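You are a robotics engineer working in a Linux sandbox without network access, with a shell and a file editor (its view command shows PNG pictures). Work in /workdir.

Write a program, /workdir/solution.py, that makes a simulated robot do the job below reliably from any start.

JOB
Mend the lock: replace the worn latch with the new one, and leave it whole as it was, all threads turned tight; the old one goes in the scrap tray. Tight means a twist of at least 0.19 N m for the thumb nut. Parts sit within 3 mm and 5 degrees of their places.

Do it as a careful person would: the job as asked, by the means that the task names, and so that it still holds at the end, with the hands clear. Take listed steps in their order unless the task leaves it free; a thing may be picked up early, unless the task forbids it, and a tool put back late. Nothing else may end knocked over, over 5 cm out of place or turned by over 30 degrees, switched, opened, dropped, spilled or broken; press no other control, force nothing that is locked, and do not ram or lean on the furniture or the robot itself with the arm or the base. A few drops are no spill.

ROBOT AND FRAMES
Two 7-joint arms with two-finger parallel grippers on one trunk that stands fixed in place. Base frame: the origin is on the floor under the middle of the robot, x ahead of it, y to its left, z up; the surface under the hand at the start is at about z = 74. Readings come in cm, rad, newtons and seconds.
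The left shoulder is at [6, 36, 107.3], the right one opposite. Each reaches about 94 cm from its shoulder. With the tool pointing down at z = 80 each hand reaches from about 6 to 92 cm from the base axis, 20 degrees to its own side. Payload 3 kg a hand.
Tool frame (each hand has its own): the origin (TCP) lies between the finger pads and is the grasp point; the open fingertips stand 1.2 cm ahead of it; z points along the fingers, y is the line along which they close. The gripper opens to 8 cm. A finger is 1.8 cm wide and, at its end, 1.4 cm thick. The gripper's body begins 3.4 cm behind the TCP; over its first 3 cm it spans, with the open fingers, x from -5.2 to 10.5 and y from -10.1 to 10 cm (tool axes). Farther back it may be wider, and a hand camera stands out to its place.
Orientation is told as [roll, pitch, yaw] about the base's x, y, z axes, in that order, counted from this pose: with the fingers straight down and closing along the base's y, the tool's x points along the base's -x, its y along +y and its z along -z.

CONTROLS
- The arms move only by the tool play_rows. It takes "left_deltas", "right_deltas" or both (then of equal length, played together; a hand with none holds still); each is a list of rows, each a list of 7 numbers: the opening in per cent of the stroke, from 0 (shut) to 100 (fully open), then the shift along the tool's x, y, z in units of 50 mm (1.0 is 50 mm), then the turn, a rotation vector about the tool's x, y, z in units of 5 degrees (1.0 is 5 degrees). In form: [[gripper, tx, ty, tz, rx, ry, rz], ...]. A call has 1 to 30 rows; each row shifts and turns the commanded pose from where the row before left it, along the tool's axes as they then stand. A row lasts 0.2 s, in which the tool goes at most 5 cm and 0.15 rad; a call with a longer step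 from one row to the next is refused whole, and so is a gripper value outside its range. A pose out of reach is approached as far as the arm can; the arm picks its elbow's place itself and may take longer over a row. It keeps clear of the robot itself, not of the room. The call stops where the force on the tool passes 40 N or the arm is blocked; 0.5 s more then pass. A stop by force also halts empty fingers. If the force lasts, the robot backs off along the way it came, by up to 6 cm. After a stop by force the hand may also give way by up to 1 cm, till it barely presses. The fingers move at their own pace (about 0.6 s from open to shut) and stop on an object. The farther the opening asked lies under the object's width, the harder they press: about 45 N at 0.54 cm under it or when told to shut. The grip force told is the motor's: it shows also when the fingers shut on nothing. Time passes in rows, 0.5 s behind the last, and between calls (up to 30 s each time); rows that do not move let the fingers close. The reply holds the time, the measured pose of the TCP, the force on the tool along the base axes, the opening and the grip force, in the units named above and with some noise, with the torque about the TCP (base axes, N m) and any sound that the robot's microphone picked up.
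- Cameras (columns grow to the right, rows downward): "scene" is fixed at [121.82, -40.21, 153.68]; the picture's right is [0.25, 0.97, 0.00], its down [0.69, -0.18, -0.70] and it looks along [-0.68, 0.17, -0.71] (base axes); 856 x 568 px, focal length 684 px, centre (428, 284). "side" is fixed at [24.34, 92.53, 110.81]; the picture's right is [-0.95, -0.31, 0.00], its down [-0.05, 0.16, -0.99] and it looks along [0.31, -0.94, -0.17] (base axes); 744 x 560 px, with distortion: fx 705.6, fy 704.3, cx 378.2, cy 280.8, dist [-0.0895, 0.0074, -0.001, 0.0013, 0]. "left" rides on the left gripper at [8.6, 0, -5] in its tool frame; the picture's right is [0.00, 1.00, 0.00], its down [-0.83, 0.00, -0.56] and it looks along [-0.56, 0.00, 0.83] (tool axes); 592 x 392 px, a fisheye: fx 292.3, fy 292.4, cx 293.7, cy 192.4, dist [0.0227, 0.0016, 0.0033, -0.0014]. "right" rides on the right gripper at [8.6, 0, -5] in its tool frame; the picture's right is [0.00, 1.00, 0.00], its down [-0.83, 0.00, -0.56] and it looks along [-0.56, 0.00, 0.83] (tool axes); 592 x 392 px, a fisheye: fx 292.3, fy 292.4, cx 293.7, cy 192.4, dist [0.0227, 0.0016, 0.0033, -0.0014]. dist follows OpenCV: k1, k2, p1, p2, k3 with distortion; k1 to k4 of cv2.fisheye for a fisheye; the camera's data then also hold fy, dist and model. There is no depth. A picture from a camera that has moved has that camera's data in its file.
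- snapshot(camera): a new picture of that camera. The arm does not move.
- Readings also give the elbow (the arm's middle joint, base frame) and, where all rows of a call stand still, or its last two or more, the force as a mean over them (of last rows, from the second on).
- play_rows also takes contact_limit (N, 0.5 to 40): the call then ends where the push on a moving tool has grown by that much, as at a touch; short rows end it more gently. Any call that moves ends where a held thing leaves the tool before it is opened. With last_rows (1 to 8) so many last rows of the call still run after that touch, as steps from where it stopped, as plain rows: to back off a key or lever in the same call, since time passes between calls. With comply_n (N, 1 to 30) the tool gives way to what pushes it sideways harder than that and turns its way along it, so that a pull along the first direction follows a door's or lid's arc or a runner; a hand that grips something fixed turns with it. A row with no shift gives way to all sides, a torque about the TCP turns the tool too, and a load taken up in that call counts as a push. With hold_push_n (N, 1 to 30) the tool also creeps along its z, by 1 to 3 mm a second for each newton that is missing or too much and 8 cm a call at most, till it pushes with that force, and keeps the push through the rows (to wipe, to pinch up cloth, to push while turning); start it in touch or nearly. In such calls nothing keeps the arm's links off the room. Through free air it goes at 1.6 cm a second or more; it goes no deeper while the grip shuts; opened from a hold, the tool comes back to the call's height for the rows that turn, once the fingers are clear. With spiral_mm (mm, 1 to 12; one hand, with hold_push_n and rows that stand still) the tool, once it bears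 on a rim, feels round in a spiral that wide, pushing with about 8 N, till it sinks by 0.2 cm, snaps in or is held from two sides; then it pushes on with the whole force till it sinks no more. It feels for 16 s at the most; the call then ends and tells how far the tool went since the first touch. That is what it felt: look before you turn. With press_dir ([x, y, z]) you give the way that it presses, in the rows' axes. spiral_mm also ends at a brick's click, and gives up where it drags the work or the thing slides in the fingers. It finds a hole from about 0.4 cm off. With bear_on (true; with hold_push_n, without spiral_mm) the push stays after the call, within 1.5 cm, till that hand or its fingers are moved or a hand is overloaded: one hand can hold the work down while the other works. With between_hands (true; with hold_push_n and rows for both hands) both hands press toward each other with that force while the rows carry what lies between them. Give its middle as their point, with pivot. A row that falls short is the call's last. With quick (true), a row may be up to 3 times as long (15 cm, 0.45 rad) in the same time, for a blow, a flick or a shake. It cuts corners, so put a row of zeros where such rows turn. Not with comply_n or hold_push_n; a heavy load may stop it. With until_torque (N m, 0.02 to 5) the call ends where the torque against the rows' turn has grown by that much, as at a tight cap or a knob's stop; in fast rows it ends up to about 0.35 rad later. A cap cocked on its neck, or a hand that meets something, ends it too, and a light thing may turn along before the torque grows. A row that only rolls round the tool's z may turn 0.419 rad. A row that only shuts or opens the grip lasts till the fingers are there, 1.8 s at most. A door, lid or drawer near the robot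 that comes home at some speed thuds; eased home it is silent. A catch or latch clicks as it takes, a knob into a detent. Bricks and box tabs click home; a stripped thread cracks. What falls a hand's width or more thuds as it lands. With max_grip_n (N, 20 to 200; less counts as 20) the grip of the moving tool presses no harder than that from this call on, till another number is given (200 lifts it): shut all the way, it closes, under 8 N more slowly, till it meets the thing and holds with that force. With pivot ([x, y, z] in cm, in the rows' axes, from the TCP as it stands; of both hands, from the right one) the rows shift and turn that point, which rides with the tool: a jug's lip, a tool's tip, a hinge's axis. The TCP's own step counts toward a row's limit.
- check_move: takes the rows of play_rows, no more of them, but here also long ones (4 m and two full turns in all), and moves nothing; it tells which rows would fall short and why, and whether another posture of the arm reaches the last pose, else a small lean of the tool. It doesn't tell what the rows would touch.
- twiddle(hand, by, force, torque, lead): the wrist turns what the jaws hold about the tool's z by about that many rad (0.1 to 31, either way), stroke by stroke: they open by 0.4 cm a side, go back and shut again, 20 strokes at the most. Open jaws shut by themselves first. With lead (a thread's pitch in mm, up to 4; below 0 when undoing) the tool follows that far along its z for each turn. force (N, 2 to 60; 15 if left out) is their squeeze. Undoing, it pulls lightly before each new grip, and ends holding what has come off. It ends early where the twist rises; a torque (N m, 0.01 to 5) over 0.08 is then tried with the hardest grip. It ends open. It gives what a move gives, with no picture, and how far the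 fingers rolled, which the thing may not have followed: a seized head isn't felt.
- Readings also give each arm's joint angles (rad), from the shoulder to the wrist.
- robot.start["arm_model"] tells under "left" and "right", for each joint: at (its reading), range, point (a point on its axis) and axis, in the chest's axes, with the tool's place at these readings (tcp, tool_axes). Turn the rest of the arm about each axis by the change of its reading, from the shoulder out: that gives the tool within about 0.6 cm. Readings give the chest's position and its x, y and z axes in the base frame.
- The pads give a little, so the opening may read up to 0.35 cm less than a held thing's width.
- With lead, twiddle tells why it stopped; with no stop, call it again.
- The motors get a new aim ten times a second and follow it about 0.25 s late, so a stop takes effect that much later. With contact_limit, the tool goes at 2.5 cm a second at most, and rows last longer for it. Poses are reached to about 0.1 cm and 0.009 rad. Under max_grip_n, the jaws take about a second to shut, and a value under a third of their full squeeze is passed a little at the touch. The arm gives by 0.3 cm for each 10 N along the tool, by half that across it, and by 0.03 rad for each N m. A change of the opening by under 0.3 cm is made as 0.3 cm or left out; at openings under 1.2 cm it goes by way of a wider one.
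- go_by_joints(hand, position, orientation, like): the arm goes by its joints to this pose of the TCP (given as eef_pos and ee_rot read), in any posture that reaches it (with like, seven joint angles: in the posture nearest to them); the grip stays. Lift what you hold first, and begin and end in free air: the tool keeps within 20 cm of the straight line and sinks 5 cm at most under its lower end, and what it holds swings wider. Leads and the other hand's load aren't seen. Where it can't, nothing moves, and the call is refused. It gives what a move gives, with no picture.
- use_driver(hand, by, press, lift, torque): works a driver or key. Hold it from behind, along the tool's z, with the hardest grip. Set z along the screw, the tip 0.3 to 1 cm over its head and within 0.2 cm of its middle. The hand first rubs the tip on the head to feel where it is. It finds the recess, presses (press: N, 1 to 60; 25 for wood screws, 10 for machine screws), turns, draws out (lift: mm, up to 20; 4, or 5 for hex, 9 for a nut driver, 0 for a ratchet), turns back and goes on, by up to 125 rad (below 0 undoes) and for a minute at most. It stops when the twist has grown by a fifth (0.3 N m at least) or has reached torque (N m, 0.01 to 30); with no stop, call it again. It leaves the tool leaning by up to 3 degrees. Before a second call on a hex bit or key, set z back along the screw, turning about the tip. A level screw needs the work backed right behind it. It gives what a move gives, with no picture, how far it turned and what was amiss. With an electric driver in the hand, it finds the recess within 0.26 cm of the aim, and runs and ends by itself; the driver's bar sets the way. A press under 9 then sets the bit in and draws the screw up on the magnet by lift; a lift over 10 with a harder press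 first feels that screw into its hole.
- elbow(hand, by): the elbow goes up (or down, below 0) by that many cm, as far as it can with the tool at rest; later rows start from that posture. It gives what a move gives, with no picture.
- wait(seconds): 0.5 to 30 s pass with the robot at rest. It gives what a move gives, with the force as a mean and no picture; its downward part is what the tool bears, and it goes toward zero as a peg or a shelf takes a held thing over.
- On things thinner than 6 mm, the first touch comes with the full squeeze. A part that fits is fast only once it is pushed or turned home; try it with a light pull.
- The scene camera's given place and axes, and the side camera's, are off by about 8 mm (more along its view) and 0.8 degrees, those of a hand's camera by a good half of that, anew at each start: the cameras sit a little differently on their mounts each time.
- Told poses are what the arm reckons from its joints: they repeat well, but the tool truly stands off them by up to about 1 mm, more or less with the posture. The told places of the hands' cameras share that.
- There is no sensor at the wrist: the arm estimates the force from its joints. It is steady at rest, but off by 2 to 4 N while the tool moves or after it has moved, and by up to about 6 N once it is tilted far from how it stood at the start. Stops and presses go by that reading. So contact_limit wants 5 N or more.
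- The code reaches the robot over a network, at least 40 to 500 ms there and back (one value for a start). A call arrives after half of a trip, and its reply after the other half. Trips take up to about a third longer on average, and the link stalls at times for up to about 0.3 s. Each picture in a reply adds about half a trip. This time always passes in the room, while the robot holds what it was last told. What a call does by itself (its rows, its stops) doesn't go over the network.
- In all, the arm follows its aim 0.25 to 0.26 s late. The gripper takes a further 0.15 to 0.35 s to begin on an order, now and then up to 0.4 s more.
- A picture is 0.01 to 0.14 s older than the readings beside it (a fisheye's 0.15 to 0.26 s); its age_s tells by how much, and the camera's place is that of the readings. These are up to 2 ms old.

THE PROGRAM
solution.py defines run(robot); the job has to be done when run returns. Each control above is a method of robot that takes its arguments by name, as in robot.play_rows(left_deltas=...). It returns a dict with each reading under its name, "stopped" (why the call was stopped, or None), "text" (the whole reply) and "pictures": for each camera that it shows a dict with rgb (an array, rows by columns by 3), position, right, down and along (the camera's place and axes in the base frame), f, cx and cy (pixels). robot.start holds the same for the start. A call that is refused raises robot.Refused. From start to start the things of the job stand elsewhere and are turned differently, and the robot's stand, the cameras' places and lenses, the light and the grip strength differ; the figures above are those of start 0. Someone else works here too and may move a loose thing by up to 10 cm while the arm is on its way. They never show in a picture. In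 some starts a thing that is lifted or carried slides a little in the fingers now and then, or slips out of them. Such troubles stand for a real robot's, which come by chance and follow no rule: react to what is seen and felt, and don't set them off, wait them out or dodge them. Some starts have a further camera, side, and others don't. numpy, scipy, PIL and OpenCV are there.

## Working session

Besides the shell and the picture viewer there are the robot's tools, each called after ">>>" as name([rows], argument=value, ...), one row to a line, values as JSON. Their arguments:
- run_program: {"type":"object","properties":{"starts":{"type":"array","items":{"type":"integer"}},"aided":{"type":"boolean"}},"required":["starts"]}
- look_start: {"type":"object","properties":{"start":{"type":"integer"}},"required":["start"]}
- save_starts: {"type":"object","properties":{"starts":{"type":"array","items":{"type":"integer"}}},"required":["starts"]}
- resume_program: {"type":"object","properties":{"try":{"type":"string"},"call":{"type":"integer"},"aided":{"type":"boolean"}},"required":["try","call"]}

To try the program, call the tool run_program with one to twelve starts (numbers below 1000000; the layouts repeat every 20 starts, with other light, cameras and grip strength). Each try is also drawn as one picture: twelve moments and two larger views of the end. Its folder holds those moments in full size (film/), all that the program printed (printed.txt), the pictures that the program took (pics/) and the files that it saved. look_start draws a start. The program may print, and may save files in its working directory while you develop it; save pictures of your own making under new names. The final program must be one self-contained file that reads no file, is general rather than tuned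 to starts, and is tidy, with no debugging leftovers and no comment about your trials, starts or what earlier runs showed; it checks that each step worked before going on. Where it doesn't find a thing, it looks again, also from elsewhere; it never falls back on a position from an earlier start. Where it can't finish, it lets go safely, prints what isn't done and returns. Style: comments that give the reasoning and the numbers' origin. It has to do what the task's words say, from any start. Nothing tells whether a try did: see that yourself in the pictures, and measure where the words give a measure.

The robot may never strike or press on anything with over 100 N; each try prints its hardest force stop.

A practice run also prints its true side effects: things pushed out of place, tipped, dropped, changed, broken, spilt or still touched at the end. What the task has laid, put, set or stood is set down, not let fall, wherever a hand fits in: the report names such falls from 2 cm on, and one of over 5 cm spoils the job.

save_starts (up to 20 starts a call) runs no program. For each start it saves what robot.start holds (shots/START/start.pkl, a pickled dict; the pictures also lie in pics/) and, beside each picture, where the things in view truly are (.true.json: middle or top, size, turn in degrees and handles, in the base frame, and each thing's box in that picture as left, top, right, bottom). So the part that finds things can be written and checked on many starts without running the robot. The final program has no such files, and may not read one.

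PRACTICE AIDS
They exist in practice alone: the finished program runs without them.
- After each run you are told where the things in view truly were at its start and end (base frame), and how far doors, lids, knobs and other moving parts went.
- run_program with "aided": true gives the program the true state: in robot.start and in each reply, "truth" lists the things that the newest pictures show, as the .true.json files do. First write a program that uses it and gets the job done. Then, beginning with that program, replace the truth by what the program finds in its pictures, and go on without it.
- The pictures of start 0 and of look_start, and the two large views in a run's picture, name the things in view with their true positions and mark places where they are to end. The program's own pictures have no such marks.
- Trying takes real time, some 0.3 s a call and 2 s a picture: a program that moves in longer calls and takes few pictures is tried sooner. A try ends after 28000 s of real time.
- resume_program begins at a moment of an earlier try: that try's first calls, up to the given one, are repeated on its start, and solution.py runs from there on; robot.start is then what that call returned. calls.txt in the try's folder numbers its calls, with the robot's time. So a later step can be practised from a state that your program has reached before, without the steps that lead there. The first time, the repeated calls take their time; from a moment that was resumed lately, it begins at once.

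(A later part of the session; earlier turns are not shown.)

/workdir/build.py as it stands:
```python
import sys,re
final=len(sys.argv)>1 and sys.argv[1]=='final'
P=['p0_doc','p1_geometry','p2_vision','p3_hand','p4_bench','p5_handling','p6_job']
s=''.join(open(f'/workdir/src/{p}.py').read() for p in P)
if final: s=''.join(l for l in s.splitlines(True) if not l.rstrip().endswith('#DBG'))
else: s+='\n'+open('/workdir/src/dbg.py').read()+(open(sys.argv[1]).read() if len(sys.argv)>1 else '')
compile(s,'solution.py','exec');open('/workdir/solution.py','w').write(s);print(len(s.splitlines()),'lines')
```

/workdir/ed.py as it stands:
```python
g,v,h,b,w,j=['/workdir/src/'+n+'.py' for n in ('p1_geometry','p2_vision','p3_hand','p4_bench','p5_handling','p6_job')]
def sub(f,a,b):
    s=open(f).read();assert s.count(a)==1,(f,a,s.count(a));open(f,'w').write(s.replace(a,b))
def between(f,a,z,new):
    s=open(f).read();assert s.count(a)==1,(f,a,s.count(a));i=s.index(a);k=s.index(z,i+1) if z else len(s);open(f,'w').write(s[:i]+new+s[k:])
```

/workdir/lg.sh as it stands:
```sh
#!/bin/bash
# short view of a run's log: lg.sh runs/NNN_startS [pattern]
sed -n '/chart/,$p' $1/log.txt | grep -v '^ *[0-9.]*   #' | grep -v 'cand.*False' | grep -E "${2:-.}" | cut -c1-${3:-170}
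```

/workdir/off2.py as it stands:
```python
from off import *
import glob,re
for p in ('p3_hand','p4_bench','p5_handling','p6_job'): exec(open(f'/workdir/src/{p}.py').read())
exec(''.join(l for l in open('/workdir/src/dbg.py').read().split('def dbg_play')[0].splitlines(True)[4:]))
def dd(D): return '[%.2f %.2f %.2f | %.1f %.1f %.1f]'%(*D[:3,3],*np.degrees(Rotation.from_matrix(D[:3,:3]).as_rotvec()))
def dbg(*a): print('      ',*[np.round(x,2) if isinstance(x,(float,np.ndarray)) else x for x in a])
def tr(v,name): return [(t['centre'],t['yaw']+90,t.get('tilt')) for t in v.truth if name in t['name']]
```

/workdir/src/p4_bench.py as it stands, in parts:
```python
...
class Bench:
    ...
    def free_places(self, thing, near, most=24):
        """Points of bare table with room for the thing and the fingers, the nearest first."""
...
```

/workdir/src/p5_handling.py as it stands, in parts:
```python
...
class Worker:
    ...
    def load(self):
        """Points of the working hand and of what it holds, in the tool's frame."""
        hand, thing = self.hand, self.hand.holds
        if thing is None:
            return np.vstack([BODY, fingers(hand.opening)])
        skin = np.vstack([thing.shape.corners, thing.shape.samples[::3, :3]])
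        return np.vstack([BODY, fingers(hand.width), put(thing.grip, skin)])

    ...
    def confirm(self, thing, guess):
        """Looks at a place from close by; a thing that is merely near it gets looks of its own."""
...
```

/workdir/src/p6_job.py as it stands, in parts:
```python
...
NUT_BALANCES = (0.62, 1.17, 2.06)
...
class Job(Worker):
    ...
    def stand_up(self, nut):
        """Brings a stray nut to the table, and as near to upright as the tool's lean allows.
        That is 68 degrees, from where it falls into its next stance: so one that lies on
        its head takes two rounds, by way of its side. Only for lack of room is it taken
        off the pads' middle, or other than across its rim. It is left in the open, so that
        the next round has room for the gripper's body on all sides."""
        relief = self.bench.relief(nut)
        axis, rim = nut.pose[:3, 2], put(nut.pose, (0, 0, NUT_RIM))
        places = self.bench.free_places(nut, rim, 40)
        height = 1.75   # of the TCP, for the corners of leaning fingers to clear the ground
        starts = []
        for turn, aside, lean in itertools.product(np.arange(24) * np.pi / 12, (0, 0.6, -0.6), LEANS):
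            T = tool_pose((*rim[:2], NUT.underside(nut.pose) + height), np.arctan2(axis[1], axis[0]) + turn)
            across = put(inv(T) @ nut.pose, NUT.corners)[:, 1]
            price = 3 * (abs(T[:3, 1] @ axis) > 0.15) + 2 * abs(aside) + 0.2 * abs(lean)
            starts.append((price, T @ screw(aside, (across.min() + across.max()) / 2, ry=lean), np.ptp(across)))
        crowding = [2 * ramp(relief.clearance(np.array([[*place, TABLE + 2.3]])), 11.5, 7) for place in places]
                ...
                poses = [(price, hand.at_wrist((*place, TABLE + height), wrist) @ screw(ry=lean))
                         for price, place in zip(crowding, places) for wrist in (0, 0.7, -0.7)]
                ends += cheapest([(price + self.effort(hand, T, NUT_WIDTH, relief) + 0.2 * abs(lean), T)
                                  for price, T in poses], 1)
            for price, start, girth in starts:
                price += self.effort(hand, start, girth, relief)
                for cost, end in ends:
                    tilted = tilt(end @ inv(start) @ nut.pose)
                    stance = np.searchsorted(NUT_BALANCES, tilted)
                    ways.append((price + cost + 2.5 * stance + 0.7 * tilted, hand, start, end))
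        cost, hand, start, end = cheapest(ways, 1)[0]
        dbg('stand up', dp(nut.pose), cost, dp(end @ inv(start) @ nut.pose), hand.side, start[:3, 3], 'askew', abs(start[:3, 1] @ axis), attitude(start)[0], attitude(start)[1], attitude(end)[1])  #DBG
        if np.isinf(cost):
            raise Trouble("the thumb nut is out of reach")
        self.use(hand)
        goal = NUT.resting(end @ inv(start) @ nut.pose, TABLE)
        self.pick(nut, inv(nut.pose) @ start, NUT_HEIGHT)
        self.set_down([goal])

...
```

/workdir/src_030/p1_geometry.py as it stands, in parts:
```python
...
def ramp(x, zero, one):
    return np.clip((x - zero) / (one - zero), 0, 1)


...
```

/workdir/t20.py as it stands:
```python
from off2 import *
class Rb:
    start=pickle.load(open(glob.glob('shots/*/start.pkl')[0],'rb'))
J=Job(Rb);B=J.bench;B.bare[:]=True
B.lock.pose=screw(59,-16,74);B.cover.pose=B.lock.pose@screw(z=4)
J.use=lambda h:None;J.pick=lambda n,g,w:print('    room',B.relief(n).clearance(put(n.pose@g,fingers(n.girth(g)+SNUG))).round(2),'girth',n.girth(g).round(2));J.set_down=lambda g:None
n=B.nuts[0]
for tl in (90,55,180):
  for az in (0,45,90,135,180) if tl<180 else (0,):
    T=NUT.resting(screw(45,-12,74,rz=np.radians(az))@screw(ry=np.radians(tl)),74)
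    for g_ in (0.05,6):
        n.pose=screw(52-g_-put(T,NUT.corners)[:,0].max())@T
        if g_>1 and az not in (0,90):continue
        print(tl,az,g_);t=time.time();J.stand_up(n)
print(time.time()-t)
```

```bash
cd /workdir && cat > e1.py <<'EOF'
from ed import *
sub(j,'''                    stance = np.searchsorted(NUT_BALANCES, tilted)
                    ways.append((price + cost + 2.5 * stance + 0.7 * tilted, hand, start, end))
''','''                    stance = sum(ramp(tilted, balance - 0.25, balance) for balance in NUT_BALANCES)
                    ways.append((price + cost + 2.5 * stance + 0.7 * tilted, hand, start, end))
''')
sub(j,"free_places(nut, rim, 40)","free_places(nut, rim, 60)")
EOF
python3 e1.py && python3 build.py && python3 t20.py 2>&1 | grep -v room | cut -c1-110; ./lg.sh runs/036_start179 'TROUBLE|stand up|DROP|RECOV' 170 | head -60
```

```text
1815 lines
90 0 0.05
       stand up (50.15 -12.00 75.26 y0.0 t90.0) 9.75 (41.01 -16.00 74.42 y169.6 t21.8) right [ 51.39 -12.    7
90 0 6
       stand up (44.20 -12.00 75.26 y0.0 t90.0) 2.85 (41.22 -13.03 74.97 y-6.8 t21.8) right [ 44.84 -12.    75
90 45 0.05
       stand up (49.81 -12.00 75.26 y45.0 t90.0) 9.4 (40.31 -13.70 74.95 y-6.8 t73.2) right [ 50.69 -11.23  75
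90 90 0.05
       stand up (50.69 -12.00 75.26 y90.0 t90.0) 9.52 (41.89 -4.12 75.26 y172.6 t90.0) right [ 50.69 -11.1   7
90 90 6
       stand up (44.74 -12.00 75.26 y90.0 t90.0) 1.79 (41.01 -10.00 74.42 y167.4 t21.8) left [ 44.74 -10.76  7
90 135 0.05
       stand up (51.36 -12.00 75.26 y135.0 t90.0) 7.89 (41.00 -12.22 74.20 y-6.8 t49.0) right [ 49.89 -11.23  
90 180 0.05
       stand up (51.95 -12.00 75.26 y180.0 t90.0) 2.25 (40.77 -12.97 73.86 y-6.8 t21.8) right [ 50.11 -12.    
55 0 0.05
       stand up (49.78 -12.00 74.68 y0.0 t55.0) 3.59 (41.06 -13.01 74.60 y-6.8 t30.9) right [ 50.19 -12.    75
55 0 6
       stand up (43.83 -12.00 74.68 y0.0 t55.0) 0.96 (40.98 -16.00 74.27 y169.6 t10.9) right [ 44.84 -12.    7
55 45 0.05
       stand up (49.91 -12.00 74.68 y45.0 t55.0) 6.47 (40.70 -13.65 74.48 y23.1 t40.5) right [ 50.63 -11.32  7
55 90 0.05
       stand up (50.69 -12.00 74.68 y90.0 t55.0) 6.99 (41.84 -4.11 74.68 y172.6 t55.0) right [ 50.69 -11.15  7
55 90 6
       stand up (44.74 -12.00 74.68 y90.0 t55.0) 1.46 (40.98 -10.00 74.27 y167.4 t10.9) left [ 44.74 -10.98  7
55 135 0.05
       stand up (51.27 -12.00 74.68 y135.0 t55.0) 6.46 (41.22 -16.55 73.95 y152.5 t25.1) right [ 49.98 -11.13 
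55 180 0.05
       stand up (51.47 -12.00 74.68 y180.0 t55.0) 1.29 (40.98 -16.00 74.27 y169.6 t10.9) right [ 50.46 -12.   
180 0 0.05
       stand up (50.69 -12.00 75.80 y180.0 t180.0) 9.65 (40.73 -12.97 75.21 y-6.8 t111.8) right [ 50.09 -12.  
180 0 6
       stand up (44.74 -12.00 75.80 y180.0 t180.0) 8.02 (40.95 -12.99 75.77 y-6.8 t111.8) right [ 44.74 -12.  
0.8921446800231934
 236.8 DROP (52.75 -0.45 79.43 y-23.3 t0.4)
 256.3 stand up (52.19 3.92 75.77 y0.8 t178.9) 3.191 (58.94 13.98 75.80 y142.8 t112.8) right [52.216, 3.916, 75.701] askew 0.01 -2.807 [0.253, -0.727] [0.024, -0.419]
 299.2 stand up (58.31 14.33 75.16 y-84.9 t88.3) 1.767 (58.08 13.95 74.78 y-30.7 t64.3) right [59.551, 14.321, 75.677] askew 0.0 -0.01 [0.0, 0.0] [0.024, -0.419]
 341.1 stand up (57.85 14.32 74.64 y-26.7 t58.2) 0.979 (58.46 13.97 74.37 y-16.5 t34.2) right [58.901, 14.373, 75.686] askew 0.0 0.047 [0.0, 0.0] [0.024, -0.419]
 377.6 RECOVERED 137
 407.8 DROP (56.32 -22.24 78.86 y-40.4 t27.6)
 429.1 stand up (59.03 -30.30 74.61 y13.7 t51.7) 4.262 (52.70 -37.62 74.46 y155.8 t37.6) right [59.65, -31.028, 75.712] askew 0.555 3.04 [0.043, 0.418] [0.0, 0.0]
 446.1 TROUBLE the thumb nut gave the fingers no hold
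 461.3 stand up (59.12 -30.24 74.56 y10.8 t51.9) 4.84 (53.35 -36.22 74.65 y-53.1 t51.9) right [59.666, -30.893, 75.663] askew 0.76 0.394 [0.0, 0.0] [0.0, 0.0]
 471.8 TROUBLE the thumb nut gave the fingers no hold
 483.2 stand up (59.07 -30.29 74.63 y11.0 t51.6) 5.465 (50.38 -36.35 74.71 y13.8 t37.5) right [59.08, -30.956, 75.731] askew 0.554 -0.113 [0.0, 0.0] [-0.01, -0.42]
 495.1 TROUBLE the thumb nut gave the fingers no hold
 505.9 stand up (59.03 -30.30 74.63 y11.6 t51.6) 5.48 (53.33 -37.94 74.16 y166.4 t32.4) right [60.205, -31.262, 75.728] askew 0.392 2.782 [0.148, 0.393] [0.0, 0.0]
 520.5 TROUBLE the thumb nut gave the fingers no hold
 535.4 stand up (59.08 -30.25 74.63 y8.3 t52.1) 5.871 (49.47 -36.23 74.31 y-1.0 t43.8) right [60.258, -30.85, 75.723] askew 0.684 0.137 [0.0, 0.0] [-0.01, -0.42]
 546.9 TROUBLE the thumb nut gave the fingers no hold
 558.2 stand up (59.08 -30.27 74.57 y8.1 t51.8) 5.607 (49.59 -36.74 74.36 y36.0 t29.0) right [59.69, -31.03, 75.665] askew 0.203 -0.632 [0.0, 0.0] [-0.01, -0.42]
 572.0 TROUBLE the thumb nut gave the fingers no hold
 582.9 stand up (59.06 -30.30 74.62 y8.7 t51.9) 5.996 (53.80 -36.62 74.65 y-56.7 t51.9) right [59.076, -31.182, 75.715] askew 0.76 0.42 [0.0, 0.0] [0.0, 0.0]
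 594.5 TROUBLE the thumb nut gave the fingers no hold
 606.3 stand up (59.04 -30.31 74.65 y8.6 t52.1) 6.987 (47.15 -31.40 74.65 y-168.9 t52.1) right [59.174, -30.718, 75.745] askew 0.204 2.519 [-0.449, -0.626] [0.421, 0.644]
 619.5 TROUBLE the thumb nut gave the fingers no hold
 634.5 stand up (59.08 -30.25 74.60 y7.8 t52.3) 8.288 (52.70 -37.63 74.47 y151.1 t38.1) right [59.69, -30.997, 75.694] askew 0.559 3.02 [0.051, 0.417] [0.0, 0.0]
 649.6 TROUBLE the thumb nut gave the fingers no hold
 664.8 stand up (59.04 -30.27 74.64 y6.7 t52.1) 8.605 (53.80 -36.60 74.55 y-67.3 t63.9) right [60.03, -30.551, 75.736] askew 0.79 0.67 [-0.478, 0.603] [0.0, 0.0]
 701.0 stand up (54.02 -36.56 74.71 y-67.9 t57.8) 0.967 (53.40 -37.35 74.36 y-126.6 t33.7) right [53.029, -36.899, 75.759] askew 0.0 0.332 [0.137, -0.397] [0.0, 0.0]
 735.9 RECOVERED 322
 756.9 TROUBLE the thumb nut gave the fingers no hold
 787.9 DROP (52.08 -7.82 80.71 y-85.8 t0.5)
 806.5 stand up (47.90 -7.83 75.78 y0.8 t179.4) 3.169 (46.94 -24.99 75.78 y116.6 t112.0) right [47.902, -7.842, 75.716] askew 0.009 -2.838 [0.23, -0.735] [-0.178, -0.38]
 855.3 stand up (45.61 -24.59 74.62 y6.9 t53.3) 1.563 (46.10 -24.58 74.66 y9.5 t53.3) right [46.494, -25.05, 75.712] askew 0.0 -0.484 [-0.196, -0.372] [-0.178, -0.38]
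 893.4 stand up (46.16 -24.56 74.55 y9.3 t52.8) 2.134 (46.11 -24.58 74.66 y9.1 t52.8) right [47.053, -24.98, 75.648] askew 0.0 -0.435 [-0.177, -0.381] [-0.178, -0.38]
 928.8 stand up (46.22 -24.42 74.58 y14.3 t56.8) 2.141 (47.03 -25.01 74.61 y-2.1 t32.7) right [46.638, -24.559, 75.638] askew 0.0 -0.327 [0.0, 0.0] [-0.178, -0.38]
 963.6 RECOVERED 172
 993.0 DROP (52.63 -0.06 78.65 y123.0 t0.4)
1014.7 stand up (51.29 10.44 74.55 y-0.2 t53.4) 0.852 (55.97 16.53 74.35 y22.6 t29.3) right [51.601, 11.386, 75.629] askew 0.0 1.248 [0.0, 0.0] [0.419, -0.024]
1054.8 RECOVERED 57
1084.1 DROP (50.25 -8.66 80.89 y100.6 t0.3)
1104.4 RECOVERED 16
1130.3 DROP (52.42 -13.76 82.19 y32.2 t0.4)
1148.9 RECOVERED 15
1179.3 DROP (51.59 -14.73 82.23 y14.8 t0.5)
1197.3 stand up (46.02 -12.07 75.75 y0.7 t179.4) 3.179 (46.95 -24.97 75.78 y145.1 t112.4) right [46.034, -12.069, 75.689] askew 0.003 -3.063 [0.06, -0.768] [-0.178, -0.38
1245.1 stand up (45.83 -24.08 74.58 y6.0 t52.4) 1.752 (46.11 -24.58 74.66 y4.6 t52.4) right [46.729, -24.472, 75.672] askew 0.0 -0.413 [-0.169, -0.385] [-0.178, -0.38]
1287.8 stand up (46.13 -24.53 74.53 y5.3 t53.1) 2.563 (46.10 -24.58 74.66 y4.3 t53.1) right [47.031, -24.932, 75.622] askew 0.0 -0.421 [-0.172, -0.383] [-0.178, -0.38]
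1324.2 stand up (46.05 -24.61 74.57 y4.4 t52.9) 2.009 (46.10 -24.58 74.66 y2.3 t52.9) right [46.962, -24.994, 75.656] askew 0.0 -0.401 [-0.164, -0.387] [-0.178, -0.38]
1361.5 stand up (45.95 -24.54 74.65 y3.0 t53.3) 1.563 (46.10 -24.58 74.67 y1.2 t53.3) right [46.865, -24.936, 75.738] askew 0.0 -0.405 [-0.166, -0.386] [-0.178, -0.38]
1397.9 stand up (46.17 -24.61 74.62 y1.3 t53.2) 1.56 (46.10 -24.58 74.66 y1.3 t53.2) right [47.066, -25.036, 75.707] askew 0.0 -0.438 [-0.178, -0.38] [-0.178, -0.38]
1435.2 stand up (46.20 -24.42 74.55 y2.0 t53.1) 2.422 (46.10 -24.58 74.66 y3.2 t53.1) right [47.087, -24.859, 75.635] askew 0.0 -0.459 [-0.186, -0.377] [-0.178, -0.38]
1470.1 stand up (46.07 -24.49 74.56 y3.4 t53.4) 2.185 (46.10 -24.58 74.67 y2.5 t53.4) right [46.982, -24.902, 75.646] askew 0.0 -0.423 [-0.172, -0.383] [-0.178, -0.38]
1504.4 stand up (46.07 -24.61 74.59 y2.8 t52.9) 1.63 (46.10 -24.58 74.66 y-0.4 t52.9) right [46.99, -24.983, 75.68] askew 0.0 -0.382 [-0.157, -0.39] [-0.178, -0.38]
1538.4 stand up (46.07 -24.62 74.62 y0.0 t56.1) 2.57 (46.07 -24.56 74.69 y2.6 t56.1) right [46.983, -25.097, 75.681] askew 0.0 -0.482 [-0.195, -0.372] [-0.178, -0.38]
1575.9 stand up (46.11 -24.43 74.57 y3.7 t57.3) 2.667 (46.06 -24.56 74.70 y3.2 t57.3) right [47.057, -24.864, 75.622] askew 0.0 -0.429 [-0.175, -0.382] [-0.178, -0.38]
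1613.0 stand up (45.96 -24.36 74.61 y3.5 t57.7) 2.083 (46.05 -24.56 74.70 y3.6 t57.7) right [46.91, -24.805, 75.659] askew 0.0 -0.44 [-0.179, -0.38] [-0.178, -0.38]
1647.1 stand up (46.06 -24.43 74.52 y3.2 t57.2) 2.981 (37.85 -17.03 74.70 y109.6 t57.2) left [47.004, -24.875, 75.57] askew 0.0 2.706 [-0.325, -0.698] [0.761, -0.114]
1719.4 TROUBLE the left hand did not get where it was sent
1738.1 stand up (38.02 -17.01 74.56 y110.4 t57.6) 0.962 (46.52 -24.78 74.36 y-6.1 t33.5) right [38.159, -15.972, 75.611] askew 0.0 1.434 [0.0, 0.0] [-0.178, -0.38]
1774.3 RECOVERED 591
1802.0 DROP (52.32 -9.98 79.23 y21.4 t0.6)
1821.1 stand up (52.40 -9.15 75.83 y-0.3 t0.6) 0.475 (43.99 -10.01 74.01 y-101.6 t0.6) right [52.389, -9.141, 77.573] askew 0.008 3.068 [0.0, 0.0] [0.0, 0.0]
```

```bash
cd /workdir && cat > e1.py <<'EOF'
from ed import *
sub(j,'''        relief = self.bench.relief(nut)
        axis, rim''','''        for other in (self.bench.rest, self.bench.tray):   # what stopped the fingers may have been moved
            if self.failed_grasps and other.pose is not None and norm(other.centre - nut.centre) < 12:
                self.confirm(other, other.pose)
        relief = self.bench.relief(nut)
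        axis, rim''')
EOF
python3 e1.py && python3 build.py x_nut.py && cat x_slip.py 2>/dev/null || cat src/x_slip.py
```

```text
1846 lines

_play=Hand.play;_S={'cur':None,'left':None,'n':{}}
def _slip_play(self,rows,**o):
    if 'rng' not in _S:_S['rng']=np.random.default_rng(int(abs(sum(self.robot.start['right_eef_pos']))*1000)+SEED)
    R=_S['rng'];t=self.holds
    if t is not _S['cur']:
        _S['cur']=t;_S['left']=None
        if t and _S['n'].get(t.name,0)<MOST[t.name] and R.random()<.6:_S['left']=int(R.integers(3,32))
    if t and _S['left'] is not None and not o and len(rows)>4 and self.pose[2,3]>77:
        if _S['left']<len(rows)-3:
            i=_S['left'];op=100*(self.width+.9)/8;_S['n'][t.name]=_S['n'].get(t.name,0)+1
            rr=rows[:i]+[[op,*r[1:]] for r in rows[i:i+3]]+[[op,0,0,0,0,0,0]]*2
            self.holds=None;_play(self,rr);self.holds=t;dbg('DROP',t.name);_S['left']=None
            return _play(self,[self.row()])
        _S['left']-=len(rows)-3
    return _play(self,rows,**o)
Hand.play=_slip_play
SEED=0;MOST={'thumb nut':3,'cover':2,'worn latch':1,'new latch':2}
```

>>> run_program(starts=[179,180])

```text
start 179: the program ran to its end; ended at 1226 s after 676 calls; force stops 0; side effects: none; picture: runs/037_start179/film.png
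truly, at the start (base frame, cm): new latch middle [37.8, 6.9, 74.8], turned 173.0 degrees; lock cover middle [59.0, -11.0, 79.0], turned -90.0 degrees; thumb nut middle [58.6, -7.6, 79.2], turned -90.0 degrees; thumb nut middle [55.2, -17.0, 79.2], turned -90.0 degrees; worn latch middle [61.2, -7.8, 77.0], turned -90.0 degrees; lock scrap top [70.9, 16.2, 74.4], turned -57.0 degrees; scrap tray middle [70.9, 16.2, 75.5], turned -57.0 degrees; cover rest middle [62.0, -35.5, 74.6], turned -90.0 degrees; leaflet middle [84.3, -22.4, 87.3], turned -79.0 degrees
truly, at the end (base frame, cm): new latch middle [37.8, 6.9, 74.8], turned 173.0 degrees; lock cover middle [59.0, -11.0, 79.0], turned -90.0 degrees; thumb nut middle [38.0, 13.9, 74.9], turned 29.0 degrees; thumb nut middle [55.2, -17.0, 79.2], turned -90.0 degrees; lock scrap top [70.9, 16.2, 74.4], turned -57.0 degrees; scrap tray middle [70.9, 16.2, 75.5], turned -57.0 degrees
[145, 116, 100, 63, 17, 99, 106, 102]

start 180: the program ran to its end; ended at 923 s after 495 calls; force stops 0; side effects: none; picture: runs/037_start180/film.png
truly, at the start (base frame, cm): new latch middle [52.2, -5.3, 74.8], turned 44.0 degrees; lock cover middle [64.0, -21.0, 79.0], turned -90.0 degrees; thumb nut middle [63.6, -17.6, 79.2], turned -90.0 degrees; thumb nut middle [60.2, -27.0, 79.2], turned -90.0 degrees; worn latch middle [66.2, -17.8, 77.0], turned -90.0 degrees; lock scrap top [86.0, -8.7, 74.4], turned -100.0 degrees; scrap tray middle [86.0, -8.7, 75.5], turned -100.0 degrees; cover rest middle [67.0, -45.5, 74.6], turned -90.0 degrees
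truly, at the end (base frame, cm): new latch middle [52.2, -5.3, 74.8], turned 44.0 degrees; lock cover middle [64.0, -21.0, 79.0], turned -90.0 degrees; thumb nut middle [43.9, -12.9, 74.9], turned -146.0 degrees; thumb nut middle [60.2, -27.0, 79.2], turned -90.0 degrees; worn latch middle [66.2, -17.8, 77.0], turned -90.0 degrees; lock scrap top [86.0, -8.7, 74.4], turned -100.0 degrees; cover rest middle [67.0, -45.5, 74.6], turned -90.0 degrees; scrap tray middle [86.0, -8.7, 75.5], turned -100.0 degrees
[17, 51, 15, 44, 16, 59, 141, 58]
```

```bash
cd /workdir && grep -c leant runs/037_start*/log.txt; python3 build.py x_slip.py
```

```text
runs/037_start179/log.txt:0
runs/037_start180/log.txt:0
1836 lines
```

>>> run_program(starts=[150,152,153,181,182,183])

```text
start 150: the program ran to its end; ended at 1049 s after 597 calls; force stops 0; side effects: none; picture: runs/038_start150/film.png
truly, at the start (base frame, cm): new latch middle [52.1, 22.6, 74.8], turned 23.0 degrees; lock cover middle [59.0, -6.0, 79.0], turned -90.0 degrees; thumb nut middle [58.6, -2.6, 79.2], turned -90.0 degrees; thumb nut middle [55.2, -12.0, 79.2], turned -90.0 degrees; worn latch middle [61.2, -2.8, 77.0], turned -90.0 degrees; lock scrap top [72.7, 19.4, 74.4], turned -113.0 degrees; cover rest middle [62.0, -30.5, 74.6], turned -90.0 degrees; scrap tray middle [72.7, 19.4, 75.5], turned -113.0 degrees; leaflet middle [87.2, -13.7, 87.3], turned -97.0 degrees
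truly, at the end (base frame, cm): new latch middle [61.2, -2.8, 77.0], turned -90.0 degrees; lock cover middle [59.1, -6.1, 79.0], turned -90.0 degrees; thumb nut middle [58.6, -2.6, 79.2], turned 41.0 degrees; thumb nut middle [55.2, -12.0, 79.2], turned 141.0 degrees; worn latch middle [72.6, 19.3, 75.2], turned 52.0 degrees; lock scrap top [72.7, 19.4, 74.4], turned -113.0 degrees; oat flaker middle [56.0, -82.3, 101.8], turned 0.0 degrees; cover rest middle [62.0, -30.5, 74.6], turned -90.0 degrees
Trouble: the thumb nut slipped out of the fingers.
Trouble: the thumb nut slipped out of the fingers.
The lock is mended.

start 152: the program ran to its end; ended at 1187 s after 609 calls; force stops 0; side effects: none; picture: runs/038_start152/film.png
truly, at the start (base frame, cm): new latch middle [59.2, 13.3, 74.8], turned 56.0 degrees; lock cover middle [59.0, -16.0, 79.0], turned -90.0 degrees; thumb nut middle [58.6, -12.6, 79.2], turned -90.0 degrees; thumb nut middle [55.2, -22.0, 79.2], turned -90.0 degrees; worn latch middle [61.2, -12.8, 77.0], turned -90.0 degrees; lock scrap top [74.2, 8.9, 74.4], turned -124.0 degrees; scrap tray middle [74.2, 8.9, 75.5], turned -124.0 degrees; cover rest middle [62.0, -40.5, 74.6], turned -90.0 degrees; leaflet middle [91.2, -30.8, 87.3], turned -84.0 degrees
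truly, at the end (base frame, cm): new latch middle [61.2, -12.8, 77.0], turned -90.0 degrees; lock cover middle [59.0, -16.1, 79.0], turned -90.0 degrees; thumb nut middle [58.6, -12.6, 79.2], turned 96.0 degrees; thumb nut middle [55.2, -22.0, 79.2], turned 177.0 degrees; worn latch middle [74.4, 8.8, 75.2], turned -124.0 degrees; lock scrap top [74.2, 8.9, 74.4], turned -124.0 degrees; cover rest middle [62.0, -40.5, 74.6], turned -90.0 degrees; oat flaker middle [56.0, -92.2, 101.8], turned 0.0 degrees
Trouble: the thumb nut slipped out of the fingers.
Trouble: the thumb nut slipped out of the fingers.
Trouble: the thumb nut slipped out of the fingers.
The lock is mended.

start 153: the program ran to its end; ended at 1183 s after 674 calls; force stops 1, the hardest at 40 N; side effects: none; picture: runs/038_start153/film.png
truly, at the start (base frame, cm): new latch middle [39.7, -4.3, 74.8], turned -129.0 degrees; lock cover middle [59.0, -11.0, 79.0], turned -90.0 degrees; thumb nut middle [58.6, -7.6, 79.2], turned -90.0 degrees; thumb nut middle [55.2, -17.0, 79.2], turned -90.0 degrees; worn latch middle [61.2, -7.8, 77.0], turned -90.0 degrees; lock scrap top [58.5, 17.9, 74.4], turned 109.0 degrees; scrap tray middle [58.5, 17.9, 75.5], turned 109.0 degrees; cover rest middle [62.0, -35.5, 74.6], turned -90.0 degrees
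truly, at the end (base frame, cm): new latch middle [61.2, -7.9, 77.0], turned -90.0 degrees; lock cover middle [59.1, -11.1, 79.0], turned -90.0 degrees; thumb nut middle [58.6, -7.6, 79.2], turned -64.0 degrees; thumb nut middle [55.2, -17.0, 79.2], turned -92.0 degrees; worn latch middle [58.9, 17.9, 75.2], turned -37.0 degrees; lock scrap top [58.5, 17.9, 74.4], turned 109.0 degrees; oat flaker middle [56.0, -87.3, 101.8], turned 0.0 degrees; cover rest middle [62.0, -35.5, 74.6], turned -90.0 degrees
Trouble: the thumb nut slipped out of the fingers.
Trouble: the thumb nut slipped out of the fingers.
Trouble: the worn latch slipped out of the fingers.
Trouble: the thumb nut slipped out of the fingers.
Trouble: the thumb nut slipped out of the fingers.
Trouble: the thumb nut slipped out of the fingers.
The lock is mended.

start 181: the program ran to its end; ended at 1047 s after 598 calls; force stops 0; side effects: none; picture: runs/038_start181/film.png
truly, at the start (base frame, cm): new latch middle [45.8, 6.9, 74.8], turned 163.0 degrees; lock cover middle [59.0, -11.0, 79.0], turned -90.0 degrees; thumb nut middle [58.6, -7.6, 79.2], turned -90.0 degrees; thumb nut middle [55.2, -17.0, 79.2], turned -90.0 degrees; worn latch middle [61.2, -7.8, 77.0], turned -90.0 degrees; lock scrap top [70.8, 11.3, 74.4], turned -102.0 degrees; scrap tray middle [70.8, 11.3, 75.5], turned -102.0 degrees; cover rest middle [62.0, -35.5, 74.6], turned -90.0 degrees
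truly, at the end (base frame, cm): new latch middle [61.2, -7.9, 77.0], turned -90.0 degrees; lock cover middle [59.1, -11.0, 79.0], turned -90.0 degrees; thumb nut middle [58.6, -7.6, 79.2], turned 122.0 degrees; thumb nut middle [55.2, -17.0, 79.2], turned -42.0 degrees; worn latch middle [70.7, 11.1, 75.2], turned -87.0 degrees; lock scrap top [70.8, 11.3, 74.4], turned -102.0 degrees; oat flaker middle [56.0, -87.3, 101.8], turned 0.0 degrees; cover rest middle [62.0, -35.5, 74.6], turned -90.0 degrees
Trouble: the thumb nut slipped out of the fingers.
Trouble: the thumb nut slipped out of the fingers.
The lock is mended.

start 182: the program ran to its end; ended at 1306 s after 697 calls; force stops 0; side effects: none; picture: runs/038_start182/film.png
truly, at the start (base frame, cm): new latch middle [45.7, 7.1, 74.8], turned -6.0 degrees; lock cover middle [59.0, -11.0, 79.0], turned -90.0 degrees; thumb nut middle [58.6, -7.6, 79.2], turned -90.0 degrees; thumb nut middle [55.2, -17.0, 79.2], turned -90.0 degrees; worn latch middle [61.2, -7.8, 77.0], turned -90.0 degrees; lock scrap top [72.6, 15.9, 74.4], turned -78.0 degrees; scrap tray middle [72.6, 15.9, 75.5], turned -78.0 degrees; cover rest middle [62.0, -35.5, 74.6], turned -90.0 degrees
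truly, at the end (base frame, cm): new latch middle [61.2, -7.8, 77.0], turned -90.0 degrees; lock cover middle [59.0, -11.0, 79.0], turned -90.0 degrees; thumb nut middle [58.6, -7.6, 79.2], turned -150.0 degrees; thumb nut middle [55.2, -17.0, 79.2], turned 137.0 degrees; worn latch middle [72.7, 15.6, 75.2], turned -92.0 degrees; lock scrap top [72.6, 15.9, 74.4], turned -78.0 degrees; oat flaker middle [56.0, -87.2, 101.8], turned 0.0 degrees; cover rest middle [61.9, -35.8, 74.6], turned -91.0 degrees
Trouble: the thumb nut slipped out of the fingers.
Trouble: the cover slipped out of the fingers.
Trouble: the new latch slipped out of the fingers.
Trouble: the new latch slipped out of the fingers.
Trouble: the new latch slipped out of the fingers.
Trouble: the thumb nut is no longer where it was.
Trouble: the thumb nut slipped out of the fingers.
Trouble: the thumb nut slipped out of the fingers.
The lock is mended.

start 183: the program ran to its end; ended at 1410 s after 708 calls; force stops 0; side effects: none; picture: runs/038_start183/film.png
truly, at the start (base frame, cm): new latch middle [56.9, 18.5, 74.8], turned 91.0 degrees; lock cover middle [64.0, -6.0, 79.0], turned -90.0 degrees; thumb nut middle [63.6, -2.6, 79.2], turned -90.0 degrees; thumb nut middle [60.2, -12.0, 79.2], turned -90.0 degrees; worn latch middle [66.2, -2.8, 77.0], turned -90.0 degrees; lock scrap top [86.4, 13.3, 74.4], turned -88.0 degrees; cover rest middle [67.0, -30.5, 74.6], turned -90.0 degrees; leaflet middle [93.5, -25.7, 87.3], turned -84.0 degrees
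truly, at the end (base frame, cm): new latch middle [66.2, -2.9, 77.0], turned -90.0 degrees; lock cover middle [64.1, -6.1, 79.0], turned -90.0 degrees; thumb nut middle [63.6, -2.6, 79.2], turned 92.0 degrees; thumb nut middle [60.2, -12.0, 79.2], turned 170.0 degrees; worn latch middle [86.5, 14.0, 75.2], turned -85.0 degrees; lock scrap top [87.0, 13.4, 74.4], turned -85.0 degrees; oat flaker middle [61.0, -82.3, 101.8], turned 0.0 degrees
truly, parts that move: red mailer tuck flap turns from 90 (shut) to 0 (open) degrees: -0 at the start, -0 to -0 on the way, -0 at the end
Trouble: the thumb nut slipped out of the fingers.
Trouble: the thumb nut slipped out of the fingers.
Trouble: the thumb nut slipped out of the fingers.
Trouble: the worn latch slipped out of the fingers.
Trouble: the new latch slipped out of the fingers.
The lock is mended.
```

```bash
cd /workdir && grep -c leant runs/038_start*/log.txt; grep -h -E "ELBOW|UNWOUND" runs/038_start*/log.txt | cut -c1-150 | head -20; ./lg.sh runs/038_start153 'TROUBLE|DROP|force|STEP' 200 | head -40; cat src/dbg.py
```

```text
runs/038_start150/log.txt:0
runs/038_start152/log.txt:0
runs/038_start153/log.txt:0
runs/038_start181/log.txt:0
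runs/038_start182/log.txt:0
runs/038_start183/log.txt:0
 170.2 ELBOW right [35.3, -39.1, 121.31] -> [28.49, -26.01, 128.78] [0.342, 0.604, 0.227, 1.927, -0.216, 0.637, -3.17] None
 199.0 ELBOW right [32.6, -45.09, 123.98] -> [28.9, -33.9, 130.5] [-0.077, 0.548, 0.482, 2.105, -0.449, 0.586, -2.997] None
 171.1 ELBOW right [34.01, -42.19, 122.89] -> [27.11, -26.5, 130.3] [0.387, 0.532, 0.105, 2.033, -0.11, 0.578, -3.224] None
 697.9 ELBOW right [27.32, -45.08, 130.41] -> [24.58, -36.4, 134.12] [2.852, -0.382, -2.506, 2.627, -0.841, 0.298, 1.124] None
 828.6 ELBOW right [34.6, -44.41, 120.69] -> [32.32, -38.41, 126.49] [2.813, -0.757, -2.286, 1.983, -0.819, 0.791, 0.314] None
 838.8 ELBOW right [33.4, -41.9, 124.1] -> [32.0, -38.39, 126.88] [2.808, -0.744, -2.281, 1.988, -0.803, 0.792, 0.513] None
 867.5 ELBOW right [28.51, -53.11, 123.59] -> [25.71, -39.99, 132.99] [2.649, -0.459, -2.358, 2.347, -0.63, 0.552, -2.241] None
 912.6 ELBOW right [27.69, -49.11, 127.91] -> [25.11, -38.6, 133.68] [2.684, -0.431, -2.311, 2.592, -1.958, 0.777, 0.312] None
 925.8 ELBOW right [19.09, -51.89, 132.61] -> [13.61, -35.5, 139.11] [1.48, -0.07, -1.15, 2.63, -0.133, 0.545, -0.607] None
 974.9 ELBOW right [29.89, -52.61, 122.2] -> [29.21, -49.39, 125.99] [-0.822, 0.859, 1.253, 2.632, -1.922, 0.955, 2.072] None
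 978.1 ELBOW right [26.4, -53.9, 125.49] -> [16.8, -35.5, 138.11] [-0.768, 0.162, 1.281, 2.655, -0.349, 0.463, 0.859] None
1003.3 ELBOW right [29.6, -48.21, 126.32] -> [23.69, -32.5, 134.5] [-0.019, 0.347, 0.487, 2.611, -0.632, 0.265, -2.309] None
 168.4 ELBOW right [34.0, -42.11, 122.88] -> [27.8, -27.91, 130.19] [0.283, 0.543, 0.209, 2.032, -0.197, 0.583, -3.17] None
 178.9 ELBOW right [33.99, -42.1, 122.9] -> [27.39, -26.99, 130.29] [0.347, 0.536, 0.147, 2.035, -0.14, 0.579, -3.208] None
 249.2 ELBOW right [35.31, -38.31, 121.59] -> [24.8, -22.02, 130.11] [0.538, 0.55, 0.293, 2.196, 0.934, 0.155, -1.618] None
  42.4 STEP take the first thumb nut off
 175.5 DROP thumb nut
 176.7 TROUBLE the thumb nut slipped out of the fingers
 220.6 DROP thumb nut
 221.8 TROUBLE the thumb nut slipped out of the fingers
 280.5 STEP take the second thumb nut off
 421.2 STEP take the cover off
 477.0 STEP put the worn latch in the scrap tray
 515.4 DROP worn latch
 516.5 TROUBLE the worn latch slipped out of the fingers
 553.0 STEP fit the new latch
 598.9 STEP put the cover on
 643.4 STEP screw the first thumb nut on
 667.4 TROUBLE the thumb nut slipped out of the fingers
 838.8 STEP screw the second thumb nut on
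 866.3 TROUBLE the thumb nut slipped out of the fingers
 910.0 DROP thumb nut
 911.4 TROUBLE the thumb nut slipped out of the fingers
import pickle as _pk, time as _tm, traceback as _tb
_LOG=[];_LOOKS=[];_T={'t':0}
def dbg(*a):
    with open('log.txt','a') as f: f.write('%6.1f '%_T['t']+' '.join(str(np.round(x,3).tolist()) if isinstance(x,(np.ndarray,np.floating,float)) else str(x) for x in a)+'\n')
def dp(T):
    if T is None: return 'None'
    tilt=np.degrees(np.arccos(np.clip(T[2,2],-1,1)));return '(%.2f %.2f %.2f y%.1f t%.1f)'%(*T[:3,3],np.degrees(np.arctan2(T[1,0],T[0,0])),tilt)
def dbg_play(h,rows,options):
    L=h.latest;_T['t']=L['time_s'];s=h.side;_T['n']=_T.get('n',0)+1
    snd=[l for l in L['text'].split('\n') if not l.startswith(('left','right','chest','time','stopped'))]
    dbg('  #%d'%_T['n'],s[0],len(rows),options or '',L[s+'_eef_pos'],L[s+'_ee_rot'],'F',L.get(s+'_force'),'tz',L[s+'_ft_torque'][2],'w',L[s+'_grip_width'],L[s+'_gripper_force'],'el',L[s+'_elbow'][2],'j',L[s+'_joint angles'][2],L[s+'_joint angles'][6],('STOP '+L['stopped'][:110]) if L['stopped'] else '',' '.join(snd)[:150])
def dbg_look(h,reply):
    _T['n']=_T.get('n',0)+1
    p=reply['pictures'][h.side];k=len(_LOOKS);_LOOKS.append(1)
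    _pk.dump(dict(side=h.side,tool=h.pose,width=h.width,mount=h.camera.mount,table=h.camera.table_colour,truth=reply.get('truth'),pic={**p,'rgb':cv2.imencode('.png',p['rgb'])[1]}),open('look%03d.pk'%k,'wb'))
    dbg('  #%d'%_T['n'],'LOOK',k,*['%s%s y%s t%s'%(t['name'][:5],t['centre'],t['yaw']+90,t.get('tilt')) for t in reply.get('truth') or [] if 'centre' in t and 'yaw' in t and any(n in t['name'] for n in ('latch','nut','cover','tray'))])
def dbg_chart(b):
    r=b.relief().vacant(.5);im=np.dstack([b.bare*120,~r*160,(b.tall>0)*255]).astype(np.uint8)
    cv2.imwrite('chart.png',cv2.resize(im[::-1,::-1],None,fx=2,fy=2,interpolation=cv2.INTER_NEAREST))
    dbg('chart',*[t.name+dp(t.pose) for t in b.things])
_run=run
def run(robot):
    try:_run(robot)
    except Exception:
        dbg(_tb.format_exc());print(_tb.format_exc()[-700:])
def dd(D): return '[%.2f %.2f %.2f | %.1f %.1f %.1f]'%(*D[:3,3],*np.degrees(Rotation.from_matrix(D[:3,:3]).as_rotvec()))
```

```bash
cd /workdir && grep -c ELBOW runs/038_start*/log.txt; grep -h STOP runs/038_start153/log.txt | grep -v -E "contact_limit|until_torque" | cut -c1-330; python3 - <<'EOF'
import pickle,glob
s=pickle.load(open(glob.glob('shots/*/start.pkl')[0],'rb'))
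print(s['arm_model']['right']['range'])
EOF
for s in 150 152 153 181 182 183; do echo $s; grep -h ELBOW runs/038_start$s/log.txt | cut -c1-150 | awk '{print $1,$11,$12,$13,$14,$15,$16,$17}'; done
```

```text
runs/038_start150/log.txt:1
runs/038_start152/log.txt:1
runs/038_start153/log.txt:10
runs/038_start181/log.txt:1
runs/038_start182/log.txt:1
runs/038_start183/log.txt:1
 866.3   #490 r 29  [53.16, -18.57, 83.08] [-0.002, -0.004, 3.035] F [0.8, -1.4, -0.6] tz 0.08 w 0.0 29.8 el 123.61 j -1.894 -1.906 STOP stopped in row 22 (right hand): the held thing left the tool; the commanded pose is now the measured one 
[[-2.86234, 2.86234], [-1.72788, 1.72788], [-2.86234, 2.86234], [0.10472, 3.03687], [-2.86234, 2.86234], [-0.57596, 3.12414], [-3.64774, 2.07694]]
150
170.2 [0.342, 0.604, 0.227, 1.927, -0.216, 0.637, -3.17]
152
199.0 [-0.077, 0.548, 0.482, 2.105, -0.449, 0.586, -2.997]
153
171.1 [0.387, 0.532, 0.105, 2.033, -0.11, 0.578, -3.224]
697.9 [2.852, -0.382, -2.506, 2.627, -0.841, 0.298, 1.124]
828.6 [2.813, -0.757, -2.286, 1.983, -0.819, 0.791, 0.314]
838.8 [2.808, -0.744, -2.281, 1.988, -0.803, 0.792, 0.513]
867.5 [2.649, -0.459, -2.358, 2.347, -0.63, 0.552, -2.241]
912.6 [2.684, -0.431, -2.311, 2.592, -1.958, 0.777, 0.312]
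925.8 [1.48, -0.07, -1.15, 2.63, -0.133, 0.545, -0.607]
974.9 [-0.822, 0.859, 1.253, 2.632, -1.922, 0.955, 2.072]
978.1 [-0.768, 0.162, 1.281, 2.655, -0.349, 0.463, 0.859]
1003.3 [-0.019, 0.347, 0.487, 2.611, -0.632, 0.265, -2.309]
181
168.4 [0.283, 0.543, 0.209, 2.032, -0.197, 0.583, -3.17]
182
178.9 [0.347, 0.536, 0.147, 2.035, -0.14, 0.579, -3.208]
183
249.2 [0.538, 0.55, 0.293, 2.196, 0.934, 0.155, -1.618]
```

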